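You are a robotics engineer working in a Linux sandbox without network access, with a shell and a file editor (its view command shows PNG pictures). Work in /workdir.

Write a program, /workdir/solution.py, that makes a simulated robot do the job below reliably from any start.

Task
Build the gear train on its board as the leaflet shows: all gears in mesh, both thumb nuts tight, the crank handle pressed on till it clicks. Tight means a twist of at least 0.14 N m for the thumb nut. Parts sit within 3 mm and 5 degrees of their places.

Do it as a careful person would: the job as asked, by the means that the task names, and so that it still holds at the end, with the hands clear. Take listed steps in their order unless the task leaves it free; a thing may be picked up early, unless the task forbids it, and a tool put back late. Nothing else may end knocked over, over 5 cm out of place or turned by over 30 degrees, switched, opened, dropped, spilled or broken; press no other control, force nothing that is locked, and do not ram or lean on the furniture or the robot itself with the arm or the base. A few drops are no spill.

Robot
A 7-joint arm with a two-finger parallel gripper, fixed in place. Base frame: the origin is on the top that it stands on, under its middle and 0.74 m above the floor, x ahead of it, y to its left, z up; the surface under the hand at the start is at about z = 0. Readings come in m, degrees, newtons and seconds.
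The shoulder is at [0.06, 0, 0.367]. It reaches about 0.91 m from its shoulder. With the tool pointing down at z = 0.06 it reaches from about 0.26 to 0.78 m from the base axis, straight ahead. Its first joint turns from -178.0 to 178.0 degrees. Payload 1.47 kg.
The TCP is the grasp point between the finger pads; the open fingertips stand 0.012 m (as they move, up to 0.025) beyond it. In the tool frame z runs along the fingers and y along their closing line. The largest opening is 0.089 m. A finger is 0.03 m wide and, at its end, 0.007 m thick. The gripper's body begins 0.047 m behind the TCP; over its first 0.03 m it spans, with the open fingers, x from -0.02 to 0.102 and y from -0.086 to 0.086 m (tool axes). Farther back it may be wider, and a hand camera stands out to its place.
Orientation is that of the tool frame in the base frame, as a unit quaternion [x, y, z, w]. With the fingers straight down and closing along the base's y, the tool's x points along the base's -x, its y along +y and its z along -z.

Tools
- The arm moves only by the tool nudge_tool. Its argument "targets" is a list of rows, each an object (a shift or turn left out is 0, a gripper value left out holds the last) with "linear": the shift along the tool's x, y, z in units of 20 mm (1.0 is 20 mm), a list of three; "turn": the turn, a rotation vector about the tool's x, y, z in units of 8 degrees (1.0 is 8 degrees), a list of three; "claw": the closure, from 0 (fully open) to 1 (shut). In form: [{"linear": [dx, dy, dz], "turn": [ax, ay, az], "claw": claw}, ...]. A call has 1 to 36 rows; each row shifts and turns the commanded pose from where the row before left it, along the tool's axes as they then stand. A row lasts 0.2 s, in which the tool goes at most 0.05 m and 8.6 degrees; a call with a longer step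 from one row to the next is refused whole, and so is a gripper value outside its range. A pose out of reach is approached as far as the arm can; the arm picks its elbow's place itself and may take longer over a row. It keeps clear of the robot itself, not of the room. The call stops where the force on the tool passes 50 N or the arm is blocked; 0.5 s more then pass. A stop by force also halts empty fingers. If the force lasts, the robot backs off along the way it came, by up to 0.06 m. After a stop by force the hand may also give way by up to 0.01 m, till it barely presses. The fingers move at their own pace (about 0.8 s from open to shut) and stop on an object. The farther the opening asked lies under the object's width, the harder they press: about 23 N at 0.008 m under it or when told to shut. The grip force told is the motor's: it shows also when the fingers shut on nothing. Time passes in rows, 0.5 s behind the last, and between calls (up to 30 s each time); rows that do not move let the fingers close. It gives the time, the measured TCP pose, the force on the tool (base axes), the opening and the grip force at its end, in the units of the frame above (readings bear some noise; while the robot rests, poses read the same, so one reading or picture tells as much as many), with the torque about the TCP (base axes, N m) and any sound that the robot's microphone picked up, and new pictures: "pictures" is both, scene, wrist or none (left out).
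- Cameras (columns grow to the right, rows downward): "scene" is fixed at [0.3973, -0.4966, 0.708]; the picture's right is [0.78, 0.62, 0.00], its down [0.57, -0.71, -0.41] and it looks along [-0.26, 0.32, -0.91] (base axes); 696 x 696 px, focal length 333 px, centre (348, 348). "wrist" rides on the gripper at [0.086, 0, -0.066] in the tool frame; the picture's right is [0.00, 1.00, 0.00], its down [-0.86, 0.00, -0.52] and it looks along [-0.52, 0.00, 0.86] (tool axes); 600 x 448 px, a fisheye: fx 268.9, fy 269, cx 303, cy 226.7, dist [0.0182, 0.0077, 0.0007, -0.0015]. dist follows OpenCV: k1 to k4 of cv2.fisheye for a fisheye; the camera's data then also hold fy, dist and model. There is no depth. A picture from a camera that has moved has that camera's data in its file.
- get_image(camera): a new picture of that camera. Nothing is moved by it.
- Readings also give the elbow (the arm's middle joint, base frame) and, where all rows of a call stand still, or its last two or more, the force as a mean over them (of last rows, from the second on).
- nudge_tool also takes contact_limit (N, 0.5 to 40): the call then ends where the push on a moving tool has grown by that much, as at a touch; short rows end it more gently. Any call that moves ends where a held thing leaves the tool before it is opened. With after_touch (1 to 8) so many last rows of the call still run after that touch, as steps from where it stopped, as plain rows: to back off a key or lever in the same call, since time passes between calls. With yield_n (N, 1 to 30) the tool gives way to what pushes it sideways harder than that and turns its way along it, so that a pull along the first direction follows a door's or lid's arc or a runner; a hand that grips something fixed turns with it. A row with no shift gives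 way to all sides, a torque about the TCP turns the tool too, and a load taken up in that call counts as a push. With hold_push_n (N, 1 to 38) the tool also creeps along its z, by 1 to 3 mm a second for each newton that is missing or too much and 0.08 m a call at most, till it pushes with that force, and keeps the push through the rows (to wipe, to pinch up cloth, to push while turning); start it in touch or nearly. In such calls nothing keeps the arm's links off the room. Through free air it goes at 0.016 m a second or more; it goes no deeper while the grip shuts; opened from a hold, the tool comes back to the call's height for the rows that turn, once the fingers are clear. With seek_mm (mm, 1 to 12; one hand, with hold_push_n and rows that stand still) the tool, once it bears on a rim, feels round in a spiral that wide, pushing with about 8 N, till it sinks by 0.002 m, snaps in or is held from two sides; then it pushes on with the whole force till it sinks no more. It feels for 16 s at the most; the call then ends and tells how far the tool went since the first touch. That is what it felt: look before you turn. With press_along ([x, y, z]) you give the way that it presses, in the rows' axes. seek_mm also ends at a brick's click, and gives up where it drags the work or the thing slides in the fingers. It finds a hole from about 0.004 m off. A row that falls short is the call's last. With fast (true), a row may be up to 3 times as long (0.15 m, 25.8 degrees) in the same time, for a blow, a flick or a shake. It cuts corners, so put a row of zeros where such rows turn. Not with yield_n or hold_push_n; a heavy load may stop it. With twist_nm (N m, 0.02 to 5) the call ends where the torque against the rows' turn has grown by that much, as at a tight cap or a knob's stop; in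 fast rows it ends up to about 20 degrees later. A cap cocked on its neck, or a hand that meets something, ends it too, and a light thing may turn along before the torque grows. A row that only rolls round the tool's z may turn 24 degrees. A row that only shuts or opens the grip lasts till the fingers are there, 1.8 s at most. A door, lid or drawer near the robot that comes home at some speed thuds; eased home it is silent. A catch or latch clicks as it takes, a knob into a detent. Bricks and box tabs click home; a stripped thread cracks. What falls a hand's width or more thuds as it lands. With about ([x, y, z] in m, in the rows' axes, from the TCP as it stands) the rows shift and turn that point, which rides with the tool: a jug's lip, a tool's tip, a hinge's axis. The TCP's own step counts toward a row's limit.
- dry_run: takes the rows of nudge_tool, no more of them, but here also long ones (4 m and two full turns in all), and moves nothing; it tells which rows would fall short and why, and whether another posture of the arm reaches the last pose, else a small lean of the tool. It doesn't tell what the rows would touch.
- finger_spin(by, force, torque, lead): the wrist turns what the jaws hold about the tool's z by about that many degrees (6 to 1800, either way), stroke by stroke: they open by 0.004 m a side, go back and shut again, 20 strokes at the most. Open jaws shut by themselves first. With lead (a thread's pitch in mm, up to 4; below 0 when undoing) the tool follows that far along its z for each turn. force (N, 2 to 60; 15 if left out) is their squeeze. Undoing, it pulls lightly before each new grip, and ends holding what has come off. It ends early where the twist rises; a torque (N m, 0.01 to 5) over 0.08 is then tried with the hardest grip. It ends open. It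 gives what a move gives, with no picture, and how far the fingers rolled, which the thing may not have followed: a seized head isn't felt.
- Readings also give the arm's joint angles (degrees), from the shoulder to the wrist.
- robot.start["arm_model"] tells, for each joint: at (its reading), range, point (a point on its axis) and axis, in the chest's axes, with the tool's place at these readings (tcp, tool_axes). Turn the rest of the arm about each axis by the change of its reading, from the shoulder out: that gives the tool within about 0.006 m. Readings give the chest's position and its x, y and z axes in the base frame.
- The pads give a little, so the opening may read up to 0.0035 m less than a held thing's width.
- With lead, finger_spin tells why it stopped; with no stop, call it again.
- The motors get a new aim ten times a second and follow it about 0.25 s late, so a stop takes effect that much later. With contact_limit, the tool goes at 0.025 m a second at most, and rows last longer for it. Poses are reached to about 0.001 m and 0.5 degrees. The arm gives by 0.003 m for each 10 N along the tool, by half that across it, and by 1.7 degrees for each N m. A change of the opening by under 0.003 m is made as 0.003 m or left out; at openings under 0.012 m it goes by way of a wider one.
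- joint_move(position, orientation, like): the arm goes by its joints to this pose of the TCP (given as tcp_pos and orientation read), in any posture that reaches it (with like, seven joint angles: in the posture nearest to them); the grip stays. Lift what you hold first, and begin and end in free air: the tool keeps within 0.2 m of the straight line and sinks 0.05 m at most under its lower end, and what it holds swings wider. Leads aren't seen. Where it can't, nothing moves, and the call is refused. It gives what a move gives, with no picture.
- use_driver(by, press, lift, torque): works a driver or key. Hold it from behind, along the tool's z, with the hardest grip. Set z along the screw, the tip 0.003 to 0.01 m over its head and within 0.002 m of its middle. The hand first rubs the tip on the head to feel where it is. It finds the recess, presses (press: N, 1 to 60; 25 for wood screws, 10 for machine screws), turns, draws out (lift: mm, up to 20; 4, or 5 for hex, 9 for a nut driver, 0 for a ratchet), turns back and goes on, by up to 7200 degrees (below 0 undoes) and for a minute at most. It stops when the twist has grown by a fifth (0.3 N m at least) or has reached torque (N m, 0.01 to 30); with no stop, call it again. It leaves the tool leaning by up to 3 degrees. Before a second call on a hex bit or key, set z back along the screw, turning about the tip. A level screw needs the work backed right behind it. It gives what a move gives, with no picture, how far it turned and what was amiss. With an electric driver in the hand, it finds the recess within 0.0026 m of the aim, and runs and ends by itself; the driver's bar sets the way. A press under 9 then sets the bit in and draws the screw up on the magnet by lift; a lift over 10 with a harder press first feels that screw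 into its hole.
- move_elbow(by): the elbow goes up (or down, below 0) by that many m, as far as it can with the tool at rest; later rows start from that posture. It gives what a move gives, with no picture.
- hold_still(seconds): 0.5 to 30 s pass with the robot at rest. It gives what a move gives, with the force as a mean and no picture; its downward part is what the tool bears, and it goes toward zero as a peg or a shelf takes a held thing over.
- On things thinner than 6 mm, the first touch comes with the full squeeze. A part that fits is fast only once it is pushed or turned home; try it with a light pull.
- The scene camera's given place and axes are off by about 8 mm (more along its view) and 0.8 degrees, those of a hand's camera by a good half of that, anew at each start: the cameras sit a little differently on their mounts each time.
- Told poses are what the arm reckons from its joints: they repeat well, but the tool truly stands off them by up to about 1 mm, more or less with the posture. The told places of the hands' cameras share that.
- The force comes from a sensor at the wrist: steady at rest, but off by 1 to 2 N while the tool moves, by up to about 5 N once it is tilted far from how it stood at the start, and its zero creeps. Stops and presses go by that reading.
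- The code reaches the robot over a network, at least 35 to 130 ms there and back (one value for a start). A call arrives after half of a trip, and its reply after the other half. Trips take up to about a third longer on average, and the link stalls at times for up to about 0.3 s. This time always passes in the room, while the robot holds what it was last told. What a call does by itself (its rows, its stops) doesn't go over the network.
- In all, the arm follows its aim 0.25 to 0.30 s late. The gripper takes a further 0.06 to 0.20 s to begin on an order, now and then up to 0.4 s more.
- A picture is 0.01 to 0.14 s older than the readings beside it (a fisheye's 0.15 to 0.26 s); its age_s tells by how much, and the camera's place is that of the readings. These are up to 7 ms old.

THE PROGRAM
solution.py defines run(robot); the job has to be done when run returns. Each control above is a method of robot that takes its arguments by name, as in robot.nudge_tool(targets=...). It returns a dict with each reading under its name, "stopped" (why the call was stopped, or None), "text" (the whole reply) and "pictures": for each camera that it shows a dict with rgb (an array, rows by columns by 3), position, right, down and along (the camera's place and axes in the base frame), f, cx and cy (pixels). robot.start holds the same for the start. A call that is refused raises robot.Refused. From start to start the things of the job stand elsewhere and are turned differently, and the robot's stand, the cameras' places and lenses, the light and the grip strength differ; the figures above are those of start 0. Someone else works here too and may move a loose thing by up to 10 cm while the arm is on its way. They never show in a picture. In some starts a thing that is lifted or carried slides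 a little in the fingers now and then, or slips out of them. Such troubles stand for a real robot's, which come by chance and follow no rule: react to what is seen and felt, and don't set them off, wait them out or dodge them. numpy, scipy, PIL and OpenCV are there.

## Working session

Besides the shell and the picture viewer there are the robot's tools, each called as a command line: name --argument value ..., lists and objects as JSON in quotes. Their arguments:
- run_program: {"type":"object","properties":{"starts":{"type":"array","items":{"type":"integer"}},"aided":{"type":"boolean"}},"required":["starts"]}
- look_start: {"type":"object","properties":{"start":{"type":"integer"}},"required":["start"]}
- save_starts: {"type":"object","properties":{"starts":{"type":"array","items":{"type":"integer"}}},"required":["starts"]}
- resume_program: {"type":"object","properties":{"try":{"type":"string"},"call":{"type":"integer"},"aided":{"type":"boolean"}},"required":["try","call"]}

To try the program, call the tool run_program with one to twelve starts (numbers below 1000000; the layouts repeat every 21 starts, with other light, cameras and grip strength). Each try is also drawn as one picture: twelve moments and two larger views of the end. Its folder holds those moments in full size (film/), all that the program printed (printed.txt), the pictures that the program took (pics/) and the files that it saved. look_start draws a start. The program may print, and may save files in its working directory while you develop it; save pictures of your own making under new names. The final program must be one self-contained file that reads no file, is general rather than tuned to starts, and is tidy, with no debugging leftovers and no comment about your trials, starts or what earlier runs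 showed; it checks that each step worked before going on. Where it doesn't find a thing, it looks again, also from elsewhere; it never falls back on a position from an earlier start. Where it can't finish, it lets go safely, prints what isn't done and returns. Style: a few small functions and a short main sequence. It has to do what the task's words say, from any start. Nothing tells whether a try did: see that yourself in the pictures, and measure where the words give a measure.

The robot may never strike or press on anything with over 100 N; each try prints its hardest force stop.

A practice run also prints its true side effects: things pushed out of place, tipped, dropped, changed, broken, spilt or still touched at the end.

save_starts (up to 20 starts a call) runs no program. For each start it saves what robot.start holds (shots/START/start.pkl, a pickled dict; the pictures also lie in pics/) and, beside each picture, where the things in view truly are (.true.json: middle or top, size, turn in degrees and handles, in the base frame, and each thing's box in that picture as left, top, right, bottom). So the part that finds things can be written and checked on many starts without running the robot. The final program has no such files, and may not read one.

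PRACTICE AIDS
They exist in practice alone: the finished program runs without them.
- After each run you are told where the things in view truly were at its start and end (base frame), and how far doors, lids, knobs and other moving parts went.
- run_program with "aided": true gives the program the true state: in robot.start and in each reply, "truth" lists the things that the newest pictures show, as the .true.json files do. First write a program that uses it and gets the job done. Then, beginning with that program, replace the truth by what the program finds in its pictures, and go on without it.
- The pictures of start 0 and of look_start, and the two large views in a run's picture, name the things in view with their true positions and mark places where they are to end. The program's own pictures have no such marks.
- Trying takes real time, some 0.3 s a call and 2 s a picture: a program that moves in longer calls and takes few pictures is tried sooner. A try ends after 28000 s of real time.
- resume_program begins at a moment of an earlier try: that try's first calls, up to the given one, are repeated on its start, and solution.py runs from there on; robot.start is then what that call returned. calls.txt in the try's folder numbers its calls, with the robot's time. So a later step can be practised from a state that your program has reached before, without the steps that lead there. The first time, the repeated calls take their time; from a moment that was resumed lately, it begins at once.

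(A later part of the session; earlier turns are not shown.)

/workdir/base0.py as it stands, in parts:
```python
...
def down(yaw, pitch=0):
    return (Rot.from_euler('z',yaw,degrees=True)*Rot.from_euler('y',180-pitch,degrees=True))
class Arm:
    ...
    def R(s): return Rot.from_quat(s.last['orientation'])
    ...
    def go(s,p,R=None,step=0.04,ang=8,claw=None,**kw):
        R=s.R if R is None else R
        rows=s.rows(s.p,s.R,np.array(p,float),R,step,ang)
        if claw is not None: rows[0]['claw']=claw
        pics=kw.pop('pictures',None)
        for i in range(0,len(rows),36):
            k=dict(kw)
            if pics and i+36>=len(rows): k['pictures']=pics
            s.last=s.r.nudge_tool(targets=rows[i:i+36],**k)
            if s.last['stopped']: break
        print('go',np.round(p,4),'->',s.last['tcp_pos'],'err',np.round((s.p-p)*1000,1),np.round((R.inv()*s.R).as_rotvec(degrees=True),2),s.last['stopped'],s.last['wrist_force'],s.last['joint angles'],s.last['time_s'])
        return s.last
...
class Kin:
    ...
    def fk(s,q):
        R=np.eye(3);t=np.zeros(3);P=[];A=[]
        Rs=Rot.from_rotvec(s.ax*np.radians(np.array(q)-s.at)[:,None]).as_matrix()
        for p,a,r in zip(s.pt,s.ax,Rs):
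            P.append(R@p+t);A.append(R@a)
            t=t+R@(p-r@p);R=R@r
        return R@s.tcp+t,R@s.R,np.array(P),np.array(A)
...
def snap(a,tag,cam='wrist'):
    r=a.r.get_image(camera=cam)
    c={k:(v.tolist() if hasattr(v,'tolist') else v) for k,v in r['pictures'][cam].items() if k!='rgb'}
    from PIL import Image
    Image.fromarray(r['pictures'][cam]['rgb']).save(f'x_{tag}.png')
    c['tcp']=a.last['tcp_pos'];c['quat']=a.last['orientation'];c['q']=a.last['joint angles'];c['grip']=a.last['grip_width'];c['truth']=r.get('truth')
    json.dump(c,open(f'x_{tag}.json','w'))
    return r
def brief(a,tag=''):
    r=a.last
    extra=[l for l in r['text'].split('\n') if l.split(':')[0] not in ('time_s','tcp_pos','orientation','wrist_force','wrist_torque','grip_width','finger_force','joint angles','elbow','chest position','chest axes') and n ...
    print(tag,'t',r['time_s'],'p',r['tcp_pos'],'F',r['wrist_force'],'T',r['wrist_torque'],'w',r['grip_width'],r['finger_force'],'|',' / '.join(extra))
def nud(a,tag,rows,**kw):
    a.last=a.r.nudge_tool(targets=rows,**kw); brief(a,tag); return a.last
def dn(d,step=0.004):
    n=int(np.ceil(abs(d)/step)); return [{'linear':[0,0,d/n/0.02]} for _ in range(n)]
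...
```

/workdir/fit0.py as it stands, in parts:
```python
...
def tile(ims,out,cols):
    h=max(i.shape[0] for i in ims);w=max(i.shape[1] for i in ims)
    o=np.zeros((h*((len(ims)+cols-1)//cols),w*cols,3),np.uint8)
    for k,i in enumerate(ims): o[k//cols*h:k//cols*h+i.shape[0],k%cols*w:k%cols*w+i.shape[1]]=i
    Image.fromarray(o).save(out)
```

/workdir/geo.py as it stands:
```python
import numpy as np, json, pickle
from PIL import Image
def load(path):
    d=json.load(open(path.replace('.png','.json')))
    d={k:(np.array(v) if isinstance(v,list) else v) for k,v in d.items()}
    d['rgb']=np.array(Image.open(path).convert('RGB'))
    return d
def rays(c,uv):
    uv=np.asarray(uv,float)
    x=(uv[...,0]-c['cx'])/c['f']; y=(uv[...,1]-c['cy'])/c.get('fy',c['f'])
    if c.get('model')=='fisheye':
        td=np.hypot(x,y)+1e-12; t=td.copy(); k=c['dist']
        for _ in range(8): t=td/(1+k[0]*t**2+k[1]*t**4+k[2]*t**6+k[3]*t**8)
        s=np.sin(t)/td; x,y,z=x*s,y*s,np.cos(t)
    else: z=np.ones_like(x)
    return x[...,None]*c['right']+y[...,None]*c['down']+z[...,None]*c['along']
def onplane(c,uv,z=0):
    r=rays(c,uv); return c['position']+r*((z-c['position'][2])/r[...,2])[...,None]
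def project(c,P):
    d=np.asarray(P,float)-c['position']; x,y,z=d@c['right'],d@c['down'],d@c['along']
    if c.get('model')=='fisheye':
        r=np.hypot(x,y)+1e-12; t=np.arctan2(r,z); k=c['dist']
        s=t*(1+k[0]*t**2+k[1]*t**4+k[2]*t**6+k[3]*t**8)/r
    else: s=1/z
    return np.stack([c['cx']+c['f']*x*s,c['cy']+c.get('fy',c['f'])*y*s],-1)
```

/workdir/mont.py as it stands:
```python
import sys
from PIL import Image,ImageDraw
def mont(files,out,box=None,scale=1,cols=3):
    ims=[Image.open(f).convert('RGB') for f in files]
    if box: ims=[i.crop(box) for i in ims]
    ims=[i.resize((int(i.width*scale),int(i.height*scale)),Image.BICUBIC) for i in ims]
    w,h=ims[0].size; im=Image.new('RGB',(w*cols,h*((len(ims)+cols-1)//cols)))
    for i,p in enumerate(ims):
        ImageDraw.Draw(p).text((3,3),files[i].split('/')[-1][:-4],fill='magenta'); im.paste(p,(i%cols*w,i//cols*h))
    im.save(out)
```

View /workdir/v/a.png

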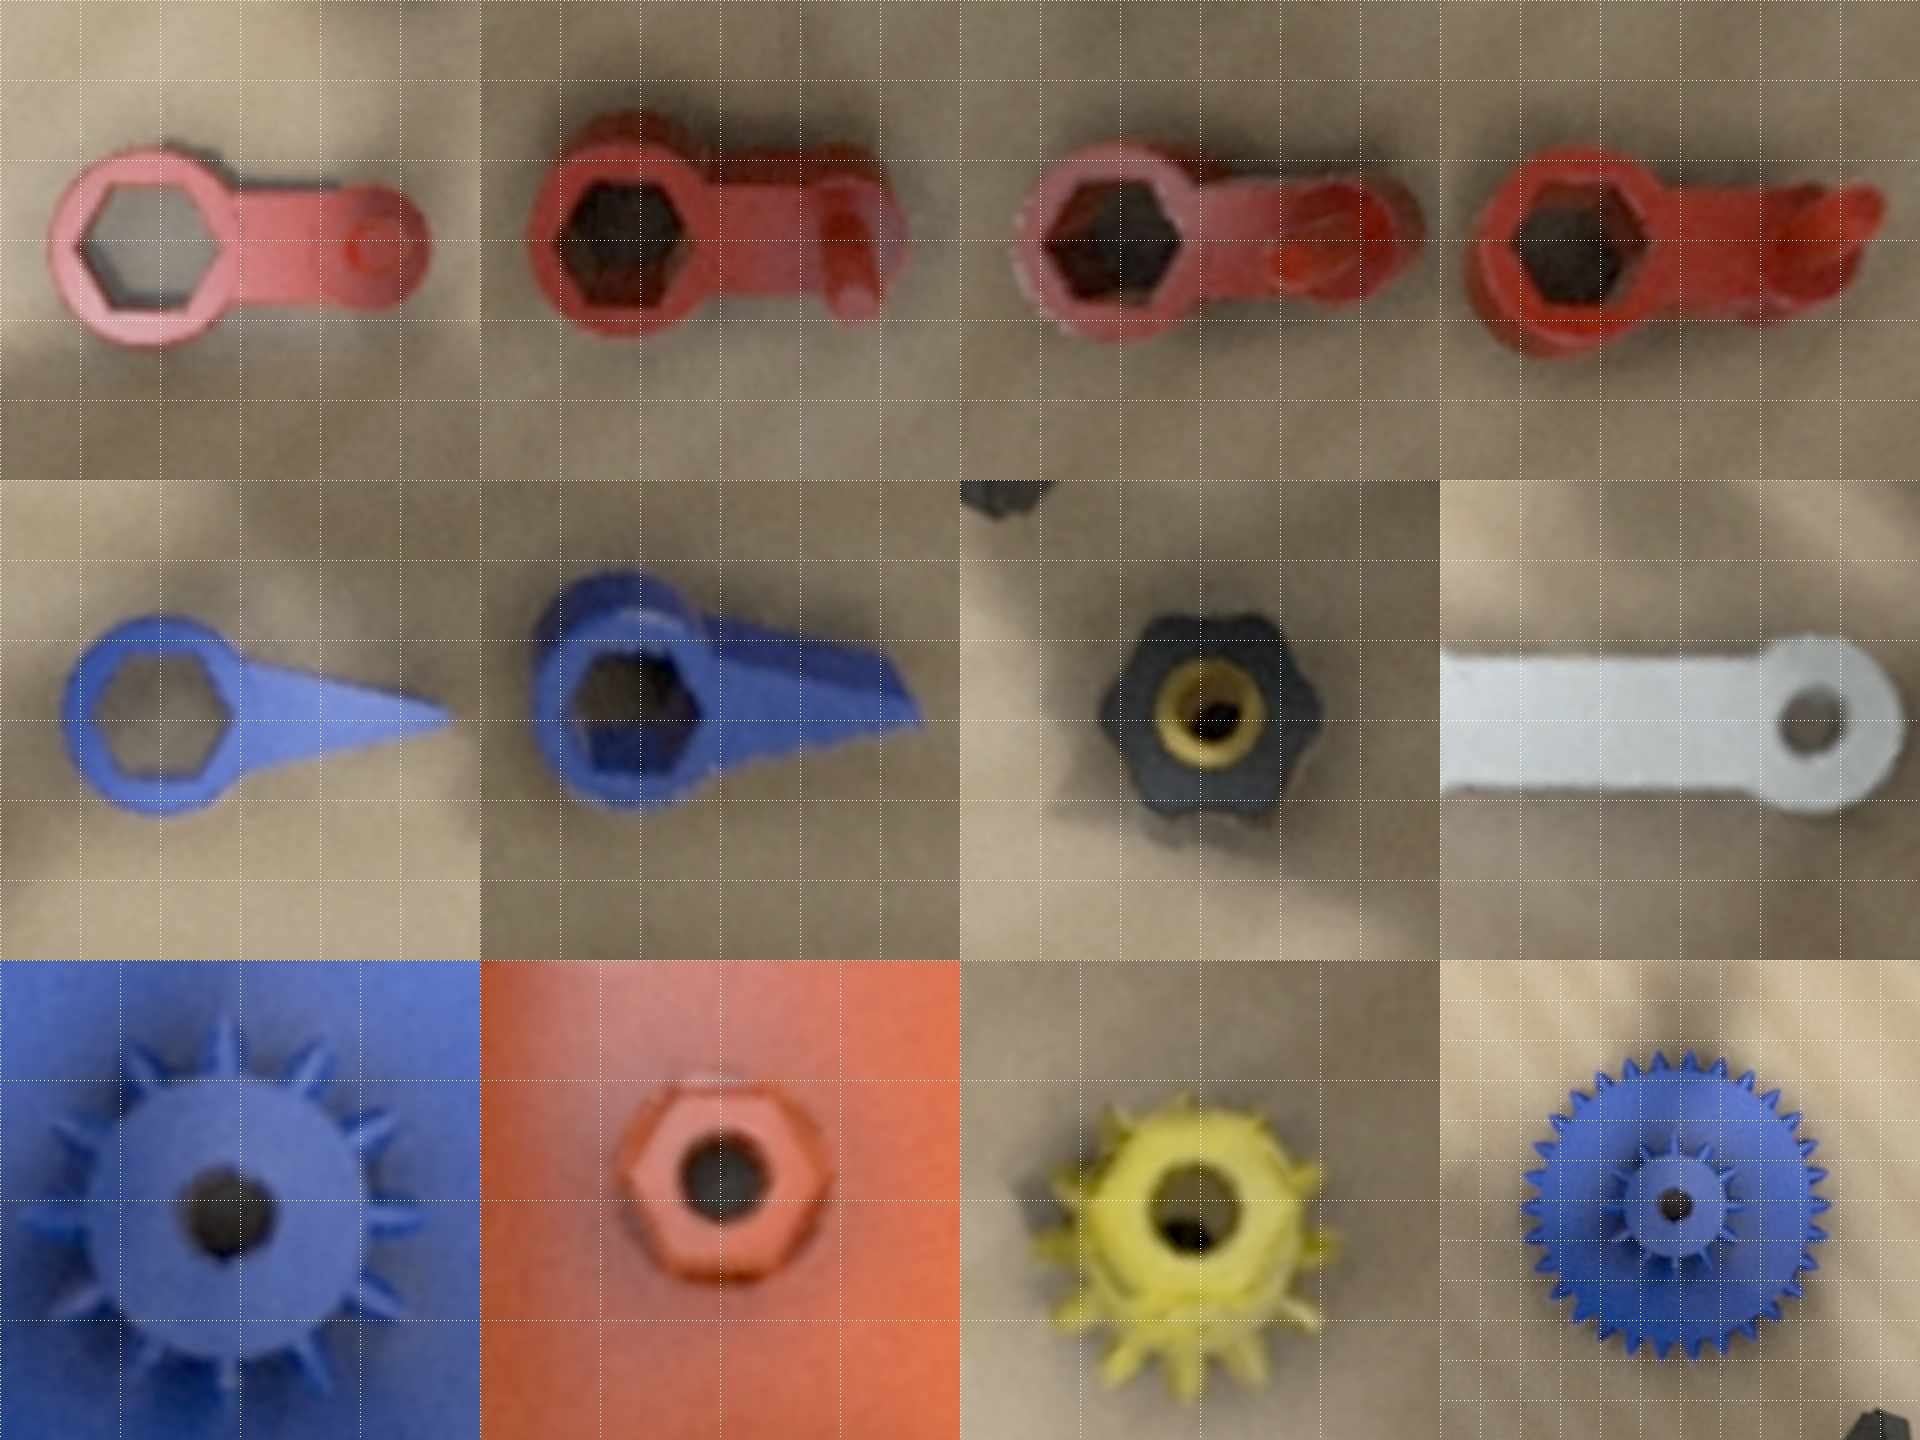

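```bash
cd /workdir
cat > t.py <<'EOF'
from geo import *
import cv2
from fit0 import tile
def find(c):
    g=np.arange(-0.9,0.9,0.004); X,Y=np.meshgrid(g,g)
    m=project(c,np.stack([X,Y,0*X+0.018],-1)).astype(np.float32)
    im=cv2.remap(c['rgb'],m[...,0],m[...,1],cv2.INTER_LINEAR).astype(np.float32)+4
    warm=np.log(im[...,0]/im[...,2]); w=np.median(warm[(warm>0.3)&(warm<1.0)&(X>0.1)&(X<0.5)])
    wood=(np.abs(warm-w)<0.22).astype(np.float32); grey=((warm<w-0.3)&(np.abs(np.log(im[...,0]/im[...,1]))<0.3)&(im.min(-1)>8)).astype(np.float32)
    best=(-1,)
    for yaw in np.arange(0,180,1.5):
        u,v=np.meshgrid(np.arange(-55,56)*4,np.arange(-55,56)*4); a=np.radians(yaw)
        d=np.maximum(abs(u*np.cos(a)+v*np.sin(a))-169,abs(-u*np.sin(a)+v*np.cos(a))-60)
        k1=((d<0)&(d>-25)).astype(np.float32); k2=((d>4)&(d<25)).astype(np.float32)
        s=cv2.filter2D(grey,-1,k1/k1.sum())*cv2.filter2D(wood,-1,k2/k2.sum())
        i=np.unravel_index(s.argmax(),s.shape)
        if s[i]>best[0]: best=(s[i],X[i],Y[i],yaw)
    return best
ims=[];B={}
for i in range(21):
    c=pickle.load(open(f'shots/{i}/start.pkl','rb'))['pictures']['scene']
    s,x,y,yaw=find(c); yaw-=180; a=np.radians(yaw); ex=np.array([np.cos(a),np.sin(a),0]); ey=np.array([-ex[1],ex[0],0]); o=np.array([x,y,0])
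    B[i]=(x,y,yaw)
    P=np.array([t['centre'] for t in json.load(open(f'shots/{i}/pics/000_scene.true.json'))['things']])-o
    print(i,round(s,2),round(x,3),round(y,3),yaw,[round(np.linalg.norm((o+ex*k*0.0525)[:2]-[0.06,0]),3) for k in (-2.53,-2,-1,0,1,2)],(P@ex).min().round(2),(P@ex).max().round(2),(P@ey).min().round(2),(P@ey).max().round(2))
    U,V=np.meshgrid(np.arange(-0.6,0.8,0.003),np.arange(0.45,-0.35,-0.003))
    m=project(c,o+U[...,None]*ex+V[...,None]*ey).astype(np.float32)
    im=cv2.remap(c['rgb'],m[...,0],m[...,1],cv2.INTER_LINEAR); im[int(0.24/0.003),::3]=(255,0,255); im[::3,130]=im[::3,270]=(255,0,255)
    cv2.putText(im,str(i),(3,15),0,0.5,(255,0,0)); ims.append(im)
tile(ims[:20],'v/a.png',4); pickle.dump(B,open('boards.pkl','wb'))
EOF
time python3 t.py
```

```text
0 1.0 0.252 -0.148 -90.0 [np.float64(0.193), np.float64(0.197), np.float64(0.214), np.float64(0.242), np.float64(0.278), np.float64(0.318)] -0.49 0.49 -0.09 0.17
1 1.0 0.336 0.052 -45.0 [np.float64(0.233), np.float64(0.238), np.float64(0.255), np.float64(0.281), np.float64(0.313), np.float64(0.351)] -0.46 0.55 -0.17 0.16
2 0.96 0.26 -0.304 -90.0 [np.float64(0.263), np.float64(0.282), np.float64(0.321), np.float64(0.364), np.float64(0.409), np.float64(0.455)] -0.39 0.4 -0.14 0.3
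3 0.95 0.208 -0.204 -90.0 [np.float64(0.164), np.float64(0.178), np.float64(0.212), np.float64(0.252), np.float64(0.296), np.float64(0.343)] -0.42 0.53 -0.18 0.21
4 0.95 0.264 -0.2 -90.0 [np.float64(0.215), np.float64(0.225), np.float64(0.252), np.float64(0.286), np.float64(0.325), np.float64(0.367)] -0.42 0.54 -0.26 0.2
5 0.81 0.26 -0.308 -90.0 [np.float64(0.266), np.float64(0.285), np.float64(0.324), np.float64(0.367), np.float64(0.412), np.float64(0.459)] -0.46 0.45 -0.11 0.16
6 0.92 0.256 -0.16 -90.0 [np.float64(0.198), np.float64(0.204), np.float64(0.224), np.float64(0.253), np.float64(0.289), np.float64(0.33)] -0.45 0.37 -0.12 0.21
7 0.96 0.26 0.3 -90.0 [np.float64(0.477), np.float64(0.452), np.float64(0.405), np.float64(0.361), np.float64(0.318), np.float64(0.279)] -0.41 0.47 -0.21 0.22
8 0.92 0.268 -0.208 -88.5 [np.float64(0.218), np.float64(0.23), np.float64(0.259), np.float64(0.294), np.float64(0.334), np.float64(0.377)] -0.48 0.42 -0.15 0.2
9 0.98 0.26 -0.104 -90.0 [np.float64(0.202), np.float64(0.2), np.float64(0.207), np.float64(0.225), np.float64(0.254), np.float64(0.289)] -0.42 0.48 -0.21 0.26
10 0.93 0.204 -0.236 -90.0 [np.float64(0.177), np.float64(0.195), np.float64(0.233), np.float64(0.276), np.float64(0.322), np.float64(0.37)] -0.44 0.46 -0.13 0.18
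11 0.96 0.264 -0.196 -90.0 [np.float64(0.214), np.float64(0.223), np.float64(0.249), np.float64(0.283), np.float64(0.322), np.float64(0.364)] -0.47 0.52 -0.18 0.16
12 0.97 0.26 -0.188 -90.0 [np.float64(0.207), np.float64(0.217), np.float64(0.242), np.float64(0.274), np.float64(0.313), np.float64(0.355)] -0.49 0.53 -0.23 0.3
13 0.99 0.264 -0.2 -90.0 [np.float64(0.215), np.float64(0.225), np.float64(0.252), np.float64(0.286), np.float64(0.325), np.float64(0.367)] -0.41 0.5 -0.2 0.17
14 0.86 0.252 -0.112 -90.0 [np.float64(0.193), np.float64(0.192), np.float64(0.201), np.float64(0.222), np.float64(0.253), np.float64(0.29)] -0.41 0.57 -0.17 0.21
15 0.94 0.256 -0.084 -90.0 [np.float64(0.202), np.float64(0.197), np.float64(0.199), np.float64(0.213), np.float64(0.239), np.float64(0.272)] -0.42 0.41 -0.17 0.29
16 0.99 0.256 -0.156 -88.5 [np.float64(0.194), np.float64(0.2), np.float64(0.22), np.float64(0.251), np.float64(0.287), np.float64(0.328)] -0.46 0.44 -0.11 0.27
17 0.94 0.268 -0.164 -88.5 [np.float64(0.207), np.float64(0.214), np.float64(0.235), np.float64(0.265), np.float64(0.301), np.float64(0.342)] -0.5 0.49 -0.16 0.18
18 0.86 0.38 -0.036 -46.5 [np.float64(0.236), np.float64(0.251), np.float64(0.284), np.float64(0.322), np.float64(0.364), np.float64(0.408)] -0.52 0.48 -0.21 0.15
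19 1.0 0.208 -0.248 -90.0 [np.float64(0.188), np.float64(0.206), np.float64(0.245), np.float64(0.289), np.float64(0.335), np.float64(0.383)] -0.46 0.52 -0.1 0.24
20 0.87 0.24 0.116 -45.0 [np.float64(0.227), np.float64(0.218), np.float64(0.209), np.float64(0.214), np.float64(0.231), np.float64(0.258)] -0.43 0.48 -0.13 0.24
real	0m35.241s
user	0m34.847s
sys	0m0.425s
```

View /workdir/v/a.png

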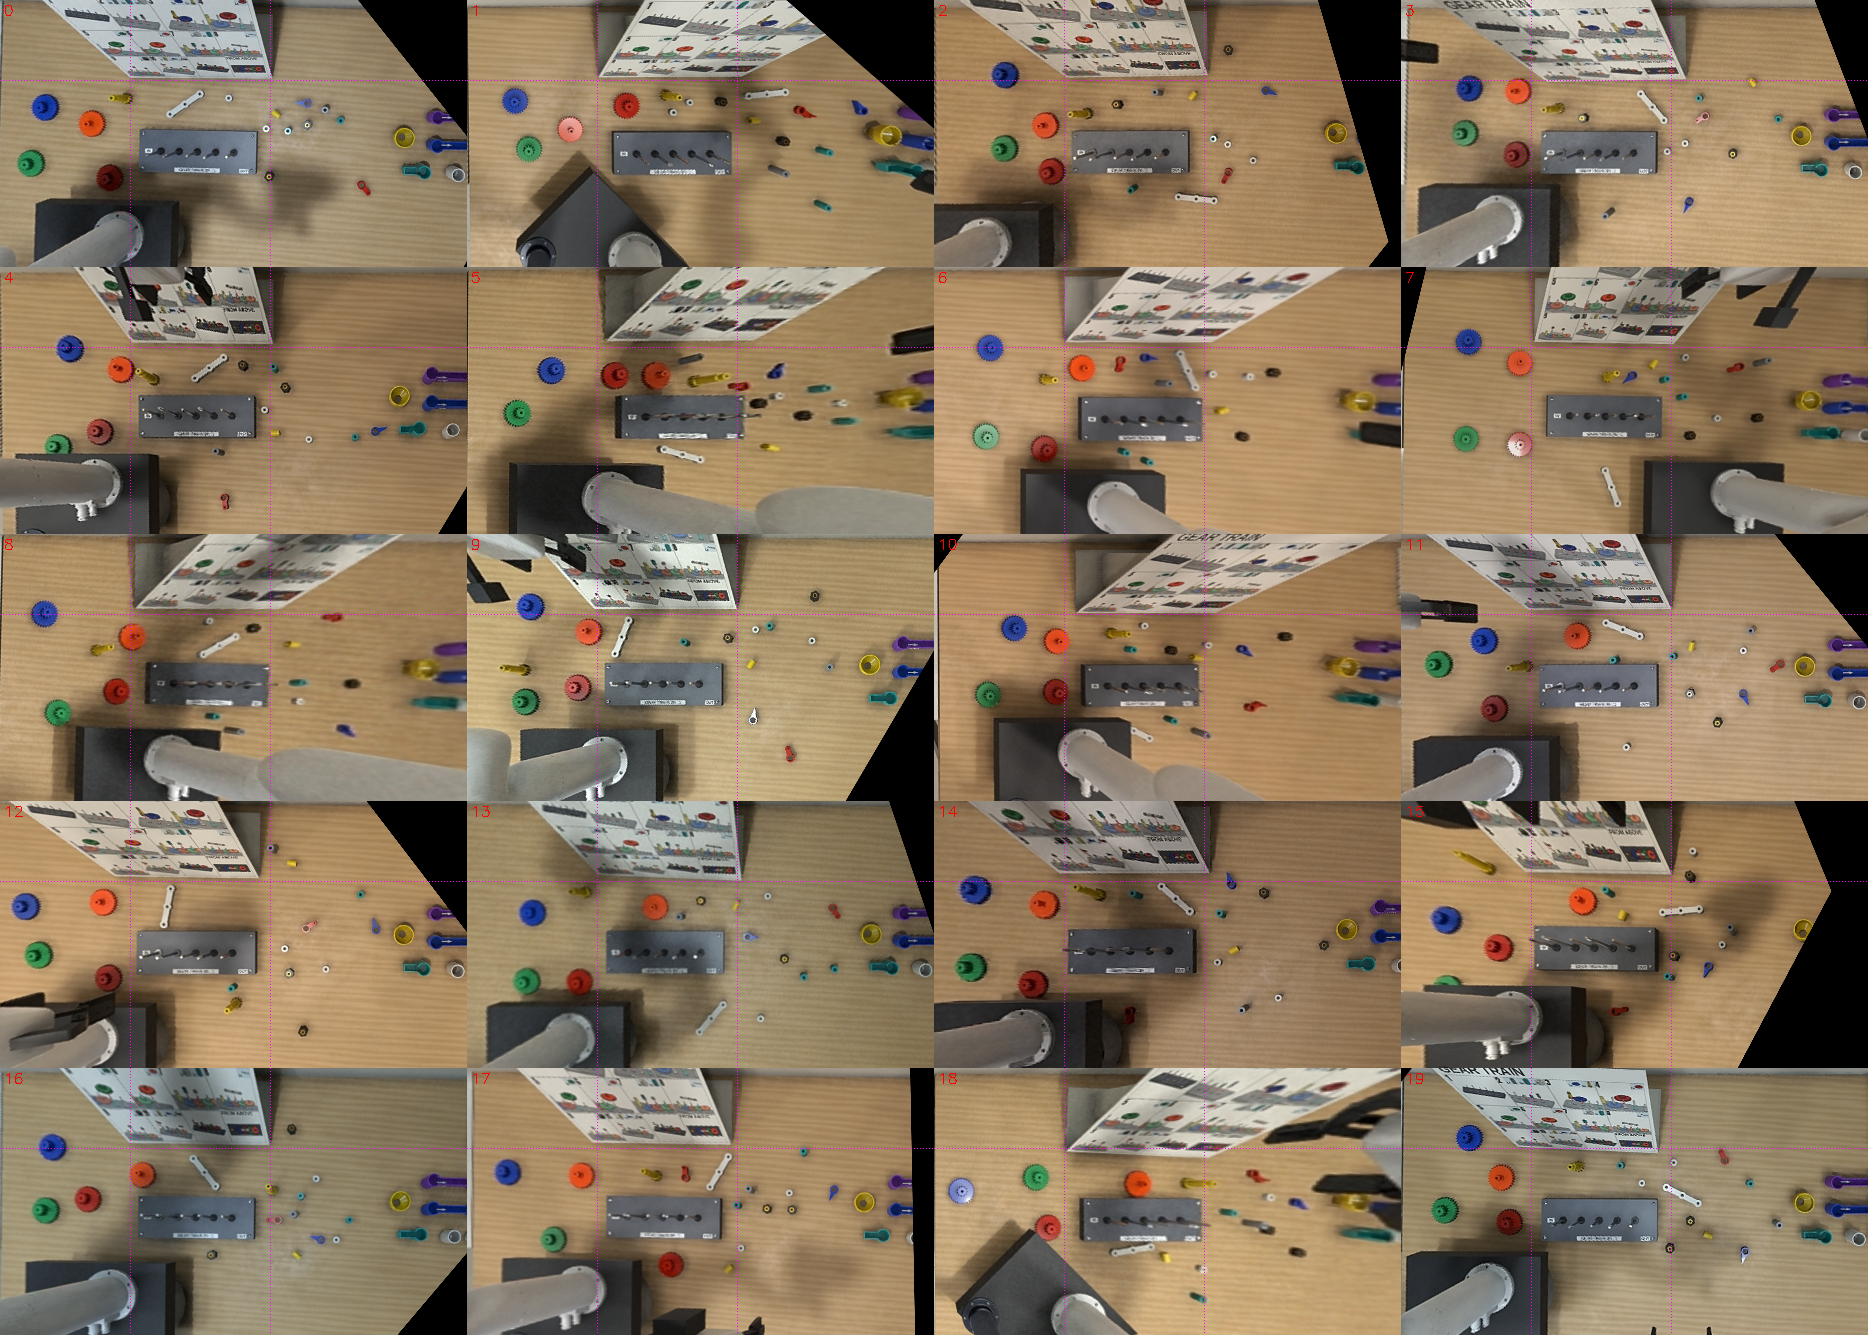

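```bash
cd /workdir
cat > ik.py <<'EOF'
import numpy as np
from scipy.spatial.transform import Rotation as Rot
SHOULDER=np.array([0.06,0,0.367])
def about(axis,a):
    return Rot.from_rotvec(np.multiply.outer(a,np.eye(3)[axis])).as_matrix()
def postures(p,R):
    q7=np.radians(np.arange(-172,172.1,2.0))
    R6=R@np.diag([-1,-1,1])@about(2,-q7)
    v=np.einsum('nji,nj->ni',R6,SHOULDER-p)+[-0.076,0,0.247]
    a,b=np.hypot(0.0525,0.293),np.hypot(0.0775,0.3425)
    with np.errstate(invalid='ignore'):
        q4=np.arccos(((v**2).sum(1)-a*a-b*b)/(2*a*b))+np.arctan2(0.0525,0.293)+np.arctan2(0.0775,0.3425)
        u=about(1,-np.nan_to_num(q4))@[-0.0525,0,-0.293]-[-0.0775,0,0.3425]
        s5=np.arcsin(-v[:,1]/u[:,0])
    ok=np.isfinite(q4+s5); q7,R6,v,q4,u,s5=(x[ok] for x in (q7,R6,v,q4,u,s5))
    out=[]
    if not ok.any(): return np.zeros((0,7))
    for q5 in (s5,np.pi-s5):
        q6=np.arctan2(u[:,0]*np.cos(q5),u[:,2])-np.arctan2(v[:,0],v[:,2])
        M=R6@about(1,-q6)@about(2,-q5)@about(1,-q4)
        for s in (1,-1):
            out.append(np.stack([np.arctan2(s*M[:,1,2],s*M[:,0,2]),s*np.arccos(M[:,2,2]),np.arctan2(s*M[:,2,1],-s*M[:,2,0]),q4,q5,q6,q7],1))
    q=np.degrees(np.vstack(out)); q4=q[:,3].copy(); q=(q+180)%360-180; q[:,3]=q4
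    lo,hi=np.array([[-172,-113,-172,0,-172,-92,-172],[172,115,172,179,172,175,172]])
    return q[((q>=lo)&(q<=hi)).all(1)]
EOF
python3 - <<'EOF'
from ik import *; from kin import Kin; from lib0 import down; import pickle
np.set_printoptions(precision=0,suppress=True,linewidth=150)
k=Kin(pickle.load(open('shots/0/start.pkl','rb')))
for r,z in ((0.165,0.14),(0.165,0.1),(0.178,0.14),(0.178,0.08),(0.2,0.14),(0.2,0.06),(0.125,0.035),(0.125,0.1)):
    q=postures(np.array([0.06+r,0,z]),down(180).as_matrix()); q=q[(q[:,6]>=0)&(abs(q[:,2])<100)]
    print(r,z,len(q),np.round(1000*(k.fk(q[0])[0]-[0.06+r,0,z]),1)); print(q[::max(1,len(q)//7)])
EOF
```

```text
Traceback (most recent call last):
  File "<stdin>", line 5, in <module>
  File "/workdir/ik.py", line 9, in postures
    v=np.einsum('nji,nj->ni',R6,SHOULDER-p)+[-0.076,0,0.247]
      ~~~~~~~~~^^^^^^^^^^^^^^^^^^^^^^^^^^^^
ValueError: einstein sum subscripts string contains too many subscripts for operand 1
```

```bash
cd /workdir; sed -i "s/'nji,nj->ni'/'nji,j->ni'/" ik.py; python3 - <<'EOF'
from ik import *; from kin import Kin; from lib0 import down; import pickle
np.set_printoptions(precision=0,suppress=True,linewidth=150)
k=Kin(pickle.load(open('shots/0/start.pkl','rb')))
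for r,z in ((0.165,0.14),(0.165,0.1),(0.178,0.14),(0.178,0.08),(0.2,0.14),(0.2,0.06),(0.125,0.035),(0.125,0.1)):
    q=postures(np.array([0.06+r,0,z]),down(180).as_matrix()); q=q[(q[:,6]>=0)&(abs(q[:,2])<100)]
    print(r,z,len(q),np.round(1000*(k.fk(q[0])[0]-[0.06+r,0,z]),1)); print(q[::max(1,len(q)//6)])
EOF
```

```text
0.165 0.14 45 [ 0. -0.  0.]
[[  77.   87.  -97.  173.  -98.  -88.   84.]
 [ -97.  -54.   75.  171. -112.  -57.   94.]
 [ -90.  -35.   69.  168. -125.  -41.  108.]
 [ -83.  -24.   66.  165. -137.  -33.  122.]
 [ -76.  -17.   62.  163. -147.  -29.  136.]
 [ -65.  -12.   56.  162. -158.  -27.  150.]
 [ -46.   -8.   41.  161. -168.  -26.  164.]]
0.165 0.1 70 [ 0. -0.  0.]
[[  77.   93.  -83.  173.  -82.  -92.   84.]
 [  75.   22.  -95.  169. -119.  -25.  102.]
 [  70.   13.  -86.  165. -138.  -19.  124.]
 [  57.    8.  -68.  162. -155.  -17.  146.]
 [  28.    5.  -31.  160. -171.  -16.  168.]
 [-105.  -21.   86.  168. -121.  -24.  104.]
 [-111.  -12.   95.  164. -140.  -19.  126.]]
0.178 0.14 44 [ 0. -0.  0.]
[[  76.   86.  -97.  170.  -97.  -88.   86.]
 [ -98.  -52.   77.  168. -111.  -56.   96.]
 [ -93.  -34.   73.  165. -125.  -40.  110.]
 [ -88.  -23.   71.  162. -137.  -33.  124.]
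 [ -82.  -16.   69.  160. -148.  -29.  138.]
 [ -74.  -10.   66.  159. -159.  -27.  152.]
 [ -57.   -6.   53.  158. -170.  -26.  166.]]
0.178 0.08 62 [ 0. -0.  0.]
[[-128.   16.   99.  179.  -77.   16.   48.]
 [-131.   78.   77.  179. -103.   78.   48.]
 [  55.   18.  -74.  167. -113.  -19.   96.]
 [  40.   13.  -57.  163. -131.  -14.  116.]
 [  26.   11.  -38.  160. -147.  -13.  136.]
 [  14.   11.  -21.  158. -162.  -12.  156.]
 [-116.  -29.   98.  170. -100.  -29.   84.]]
0.2 0.14 84 [ 0. -0.  0.]
[[-125.   97.   95.  175.  -85.   98.   50.]
 [  79.   53.  -99.  163. -110.  -57.   98.]
 [  85.   16.  -97.  156. -147.  -30.  138.]
 [  84.    5.  -88.  154. -169.  -27.  166.]
 [ -98.  -31.   80.  160. -126.  -40.  114.]
 [ -95.  -14.   84.  156. -150.  -29.  142.]]
0.2 0.06 86 [ 0. -0.  0.]
[[  15.    6.  -25.  179.  -30.   -5.   20.]
 [   2.    8.  -22.  174.  -68.   -3.   48.]
 [-138.  114.   56.  176. -125.  112.   38.]
 [  37.   20.  -56.  166.  -98.  -17.   82.]
 [  16.   17.  -33.  160. -125.  -11.  110.]
 [   8.   17.  -19.  155. -148.  -10.  138.]
 [   3.   18.   -6.  152. -169.  -10.  166.]]
0.125 0.035 59 [ 0. -0.  0.]
[[  65.   72.  -57.  179.  -57.  -72.   66.]
 [-110.   37.   56.  179. -123.   37.   68.]
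 [ -84.   24.   44.  175. -127.   21.   86.]
 [ -58.   19.   27.  172. -135.   12.  104.]
 [ -37.   18.   14.  169. -145.    8.  122.]
 [ -22.   18.    7.  167. -156.    5.  140.]
 [ -11.   18.    3.  165. -167.    4.  158.]]
0.125 0.1 40 [-0. -0.  0.]
[[ -94.  -27.   69.  179. -114.  -27.   88.]
 [ -90.  -19.   65.  176. -124.  -21.  100.]
 [ -86.  -14.   63.  174. -134.  -18.  112.]
 [ -83.  -11.   63.  172. -142.  -16.  124.]
 [ -79.   -8.   64.  170. -151.  -15.  136.]
 [ -74.   -6.   63.  169. -159.  -14.  148.]
 [ -65.   -4.   58.  168. -167.  -14.  160.]]
```

```bash
cd /workdir; cat lib0.py ik.py > base1.py; sed -n '/^import json/,$p' base0.py | sed '/^def plan/,/^LOG/d' >> base1.py; cat >> base1.py <<'EOF'
class Arm2(Arm):
    def __init__(s,robot):
        s.r=robot; s.last=robot.start; s.cp=s.p; s.cR=s.R
    def go(s,p,R=None,step=0.04,ang=8,tag='go',**kw):
        R=s.cR if R is None else R; p=np.array(p,float)
        rows=s.rows(s.cp,s.cR,p,R,step,ang); p0=s.cp
        for i in range(0,len(rows),36):
            s.last=s.r.nudge_tool(targets=rows[i:i+36],**kw)
            if s.last['stopped']: break
        s.cp,s.cR=p,R
        if s.last['stopped']:
            if "row's line" in s.last['stopped'] and np.linalg.norm(p-p0)>1e-4:
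                d=(p-p0)/np.linalg.norm(p-p0); s.cp=p0+d*((s.p-p0)@d)
            else: s.cp,s.cR=s.p,s.R
        brief(s,f'{tag} err {np.round((s.p-p)*1000,1)} {np.round((R.inv()*s.R).as_rotvec(degrees=True),1)} q{np.round(s.last["joint angles"]).astype(int).tolist()}')
        return s.last
    def sync(s): s.cp,s.cR=s.p,s.R
    def jm(s,p,R,flip=0,q=None):
        p=np.array(p,float); Q=postures(p,R.as_matrix())
        if not len(Q): print('no posture',p); return False
        c=np.abs(Q[:,2])*0.5+np.abs(Q[:,4]-flip)+np.abs(Q[:,1])*0.2
        q=Q[c.argmin()] if q is None else q
        try: s.last=s.r.joint_move(position=list(map(float,p)),orientation=list(map(float,R.as_quat())),like=list(map(float,q)))
        except s.r.Refused as e: print('refused',np.round(q),e); return False
        s.cp,s.cR=p,R
        brief(s,f'jm err {np.round((s.p-p)*1000,1)} want {np.round(q).astype(int).tolist()} q{np.round(s.last["joint angles"]).astype(int).tolist()}')
        return True
EOF
cp base1.py solution.py; cat >> solution.py <<'EOF'
def run(robot):
    a=Arm2(robot)
    nud(a,'close',[{'claw':0.6}])
    a.jm([0.32,-0.15,0.2],down(180))
    for p,yaw,flip in (([0.21,-0.1,0.15],90,140),([0.21,-0.1,0.15],200,-140),([0.21,-0.07,0.15],180,140),([0.19,0.06,0.14],180,150),([0.175,0.06,0.14],180,-150)):
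        print('---',p,yaw,flip)
        if a.jm(p,down(yaw),flip):
            snap(a,f's{p[1]}{flip}','scene')
            print(robot.dry_run(targets=dn(0.11,0.01))['text'])
            a.go(np.array(p)-[0,0,0.035],step=0.01); a.go(p,step=0.01)
            a.go(p,down(yaw+20)); a.go(p,down(yaw-20)); a.go(p,down(yaw))
            a.go(np.array(p)+[0,0,0.05]); a.go(np.array(p)+[0.1,0,0.05]); 
            a.jm([0.32,-0.15,0.2],down(180))
EOF
```

```text
(no output)
```

run_program --starts '[3]' --aided true

```text
start 3: the program ran to its end; ended at 75 s after 47 calls; force stops 0; side effects: none; picture: runs/007_start3/film.png
truly, at the start (base frame, m): drive pinion middle [0.339, -0.072, 0.029], turned 83.0 degrees; double gear middle [0.398, 0.202, 0.011], turned 44.0 degrees; double gear middle [0.2, 0.056, 0.011], turned -48.0 degrees; double gear middle [0.263, 0.213, 0.011], turned 10.0 degrees; output gear middle [0.39, 0.053, 0.012], turned -93.0 degrees; short spacer middle [0.238, -0.455, 0.006], turned 3.0 degrees; short spacer middle [0.213, -0.402, 0.006], turned -77.0 degrees; medium spacer middle [0.312, -0.729, 0.012], turned 134.0 degrees; medium spacer middle [0.372, -0.497, 0.012], turned 54.0 degrees; long spacer middle [0.033, -0.233, 0.017], turned -22.0 degrees; bridge bar middle [0.345, -0.356, 0.005], turned 42.0 degrees; hand crank middle [0.313, -0.503, 0.011], turned 119.0 degrees; output pointer middle [0.052, -0.461, 0.005], turned 156.0 degrees; thumb nut middle [0.311, -0.148, 0.007], turned -131.0 degrees; thumb nut middle [0.207, -0.597, 0.007], turned -115.0 degrees; crank handle middle [0.42, -0.654, 0.009], turned -141.0 degrees
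truly, at the end (base frame, m): drive pinion middle [0.339, -0.072, 0.029], turned 83.0 degrees; double gear middle [0.398, 0.202, 0.011], turned 44.0 degrees; double gear middle [0.2, 0.056, 0.011], turned -48.0 degrees; double gear middle [0.263, 0.213, 0.011], turned 10.0 degrees; output gear middle [0.39, 0.053, 0.012], turned -93.0 degrees; short spacer middle [0.238, -0.455, 0.006], turned 3.0 degrees; short spacer middle [0.213, -0.402, 0.006], turned -77.0 degrees; medium spacer middle [0.312, -0.729, 0.012], turned 134.0 degrees; medium spacer middle [0.372, -0.497, 0.012], turned 54.0 degrees; long spacer middle [0.033, -0.233, 0.017], turned -22.0 degrees; bridge bar middle [0.345, -0.356, 0.005], turned 42.0 degrees; hand crank middle [0.313, -0.503, 0.011], turned 119.0 degrees; output pointer middle [0.052, -0.461, 0.005], turned 156.0 degrees; thumb nut middle [0.311, -0.148, 0.007], turned -131.0 degrees; thumb nut middle [0.207, -0.597, 0.007], turned -115.0 degrees; crank handle middle [0.42, -0.654, 0.009], turned -141.0 degrees
. ] q[56, -28, -63, 165, 136, -37, -146] t 50.9 p [0.2098, -0.0699, 0.1498] F [0.0, 0.1, -0.2] T [-0.01, 0.0, 0.0] w 0.0352 0.1 | 
go err [-0.1 -0.9  0.5] [0.  0.2 0.1] q[50, -39, -53, 162, 140, -51, -148] t 52.0 p [0.2099, -0.0709, 0.2005] F [0.0, 0.1, -0.5] T [-0.01, 0.01, -0.01] w 0.0352 0.0 | 
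go err [ 0.4 -0.4  0.3] [0.1 0.  0.2] q[83, -28, -82, 143, 141, -48, -150] t 53.3 p [0.3104, -0.0704, 0.2003] F [0.1, 0.1, -0.4] T [-0.02, 0.0, 0.0] w 0.0352 0.1 | 
jm err [-0.4 -0.3 -0.3] want [-30, -21, 0, 161, 0, 40, -30] q[-33, -21, 3, 161, 2, 40, -31] t 57.3 p [0.3196, -0.1503, 0.1997] F [0.2, 0.1, -0.3] T [-0.01, 0.03, 0.0] w 0.0352 0.1 | 
--- [0.19, 0.06, 0.14] 180 150
jm err [-0.4  0.   0.2] want [89, -18, -50, 167, 150, -29, -112] q[90, -20, -50, 168, 148, -29, -109] t 61.0 p [0.1896, 0.06, 0.1402] F [0.1, 0.1, -0.2] T [-0.01, 0.02, 0.0] w 0.0352 0.1 | 
would fall short: row 8, 9, 10, 11 (row 8: joint 1 at its end (1 is at the shoulder); short by 0.009 m and 0.0 degrees; another posture of the arm reaches the last pose)
go err [-0.4 -0.1 -0.4] [0.  0.2 0.1] q[112, -8, -75, 167, 152, -17, -116] t 62.9 p [0.1896, 0.0599, 0.1046] F [0.2, 0.1, -0.2] T [-0.02, 0.02, 0.0] w 0.0352 0.1 | 
go err [ 0.1  0.1 -0.1] [-0.  -0.1 -0. ] q[91, -19, -51, 167, 148, -29, -110] t 64.3 p [0.1901, 0.0601, 0.1399] F [0.1, 0.2, 0.0] T [-0.02, 0.01, -0.01] w 0.0352 0.0 | 
go err [ 0.   0.  -0.1] [ 0.2 -0.2 -0.2] q[97, -23, -55, 168, 142, -31, -122] t 65.5 p [0.19, 0.06, 0.1399] F [0.2, 0.4, -0.2] T [-0.04, 0.02, 0.0] w 0.0352 0.2 | 
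go err [ 0.  -0.2 -0.2] [-0.1  0.1  0.1] q[85, -17, -47, 167, 153, -28, -96] t 67.3 p [0.19, 0.0598, 0.1398] F [0.4, 0.0, 0.2] T [0.0, 0.06, 0.0] w 0.0352 0.0 | 
go err [ 0.4  0.  -0.2] [0.1 0.  0.1] q[90, -19, -51, 167, 149, -29, -110] t 68.6 p [0.1904, 0.06, 0.1398] F [0.1, 0.4, -0.3] T [-0.05, 0.01, 0.0] w 0.0352 0.2 | 
go err [ 0.1 -0.2  0. ] [0.1 0.1 0.1] q[84, -32, -42, 166, 149, -44, -109] t 69.6 p [0.1901, 0.0598, 0.19] F [-0.4, 0.1, -0.4] T [-0.01, -0.05, -0.01] w 0.0352 0.1 | 
go err [ 0.6 -0.1  0. ] [ 0.1 -0.1  0.1] q[106, -21, -78, 146, 148, -43, -127] t 70.8 p [0.2906, 0.0599, 0.19] F [0.0, 0.1, -0.4] T [-0.01, -0.01, 0.0] w 0.0352 0.1 | 
jm err [-0.3 -0.3 -0.2] want [-30, -21, 0, 161, 0, 40, -30] q[-31, -21, 1, 161, 1, 40, -30] t 74.6 p [0.3197, -0.1503, 0.1998] F [0.0, 0.2, -0.1] T [-0.03, 0.0, 0.0] w 0.0352 0.0 | 
--- [0.175, 0.06, 0.14] 180 -150
refused [ -31.  -20.   43.  170. -151.  -29.  164.] it found no way there; nothing moved
```

```bash
cd /workdir; head -32 runs/007_start3/printed.txt | cut -c1-170 | sed 's/ F \[.*//'; python3 -c "
from mont import *; import glob
mont(sorted(glob.glob('runs/007_start3/x_s*.png')),'v/a.png',(150,0,550,400),1.2,4)
"
```

```text
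close t 1.4 p [0.4526, -0.1011, 0.3541]
jm err [ 0.   0.5 -0.1] want [-30, -21, 0, 161, 0, 40, -30] q[-31, -21, 2, 161, 1, 40, -30] t 5.3 p [0.32, -0.1495, 0.1999]
--- [0.21, -0.1, 0.15] 90 140
jm err [ 0.3 -0.1 -0.5] want [50, -23, -68, 161, 140, -35, -72] q[51, -24, -68, 162, 138, -35, -69] t 8.8 p [0.2103, -0.1001, 0.1495]
every row is in reach
go err [ 0.1  0.  -0.6] [0.  0.2 0.2] q[69, -17, -87, 162, 136, -25, -66] t 10.7 p [0.2101, -0.1, 0.1144]
go err [ 0.1  0.  -0.2] [0.  0.2 0.2] q[50, -23, -67, 161, 140, -35, -71] t 12.1 p [0.2101, -0.1, 0.1498]
go err [-0.4 -0.3 -0.2] [ 0.1 -0.1  0. ] q[54, -29, -69, 163, 133, -38, -83] t 13.3 p [0.2096, -0.1003, 0.1498]
go err [ 0.2 -0.2 -0.4] [-0.1  0.2  0. ] q[46, -18, -66, 160, 147, -32, -60] t 15.0 p [0.2102, -0.1002, 0.1496]
go err [ 0.1  0.2 -0.2] [-0.1 -0.1 -0.2] q[51, -24, -68, 161, 140, -35, -71] t 16.2 p [0.2101, -0.0998, 0.1498]
go err [-0.2 -0.5  0. ] [ 0.2  0.  -0. ] q[41, -34, -55, 159, 143, -48, -72] t 17.2 p [0.2098, -0.1005, 0.2]
go err [-0.2 -0.3  0.3] [-0.2  0.  -0. ] q[80, -21, -89, 139, 149, -46, -76] t 18.5 p [0.3098, -0.1003, 0.2003]
jm err [-0.7  0.2 -0.1] want [-30, -21, 0, 161, 0, 40, -30] q[-32, -21, 2, 161, 1, 40, -31] t 22.2 p [0.3193, -0.1498, 0.1999]
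--- [0.21, -0.1, 0.15] 200 -140
jm err [-0.5 -0.2  0.5] want [-117, -23, 68, 161, -140, -35, 74] q[-118, -25, 68, 162, -139, -36, 72] t 25.8 p [0.2095, -0.1002, 0.1505]
would fall short: row 9, 10, 11 (row 9: the arm would meet the robot's body; short by 0.008 m and 0.0 degrees; another posture of the arm reaches the last pose)
go err [ 0.1  0.4 -0.6] [-0.1 -0.1  0.1] q[-136, -18, 87, 162, -136, -25, 70] t 27.6 p [0.2101, -0.0996, 0.1144]
go err [ 0.2 -0.1 -0.1] [-0.2 -0.2  0.1] q[-117, -24, 68, 161, -140, -35, 74] t 29.0 p [0.2102, -0.1001, 0.1499]
go err [ 0.1 -0.1 -0.2] [-0.1  0.1 -0.1] q[-113, -19, 66, 160, -146, -32, 62] t 30.2 p [0.2101, -0.1001, 0.1498]
go err [-0.2 -0.4 -0.3] [-0.2  0.1  0.1] q[-120, -28, 69, 163, -134, -38, 87] t 32.1 p [0.2098, -0.1004, 0.1497]
go err [ 0.2  0.3 -0.1] [-0.1 -0.2  0.1] q[-117, -24, 68, 161, -140, -35, 75] t 33.3 p [0.2102, -0.0997, 0.1499]
go err [ 0.2 -0.4  0.2] [-0.2 -0.2  0.2] q[-103, -29, 52, 158, -148, -46, 82] t 34.6 p [0.2102, -0.1004, 0.2002]
go err [0.2 0.  0. ] [-0.1 -0.4  0.2] q[-123, -26, 87, 140, -144, -48, 97] t 35.8 p [0.3102, -0.1, 0.2]
jm err [0.4 0.7 0.1] want [-30, -21, 0, 161, 0, 40, -30] q[-33, -21, 3, 161, 2, 40, -31] t 39.5 p [0.3204, -0.1493, 0.2001]
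--- [0.21, -0.07, 0.15] 180 140
jm err [0.1 0.2 0. ] want [53, -24, -61, 164, 141, -35, -152] q[56, -27, -63, 164, 138, -36, -148] t 43.4 p [0.2101, -0.0698, 0.15]
every row is in reach
go err [-0.4 -0.4 -0.1] [ 0.1  0.  -0.1] q[70, -16, -79, 165, 138, -24, -150] t 45.2 p [0.2096, -0.0704, 0.1149]
go err [ 0.4  0.  -0.2] [ 0.2  0.  -0. ] q[55, -26, -63, 164, 139, -35, -150] t 46.6 p [0.2104, -0.07, 0.1498]
go err [-0.1 -0.1  0. ] [-0.1  0.1  0.1] q[60, -32, -65, 166, 131, -40, -159] t 47.9 p [0.2099, -0.0701, 0.15]
go err [-0.1 -0.2 -0.1] [-0.1  0.1  0. ] q[52, -24, -61, 164, 141, -34, -133] t 49.7 p [0.2099, -0.0702, 0.1499]
go err [-0.2  0.1 -0.2] [ 0.1  0.1 -0. ] q[56, -28, -63, 165, 136, -37, -146] t 50.9 p [0.2098, -0.0699, 0.1498]
```

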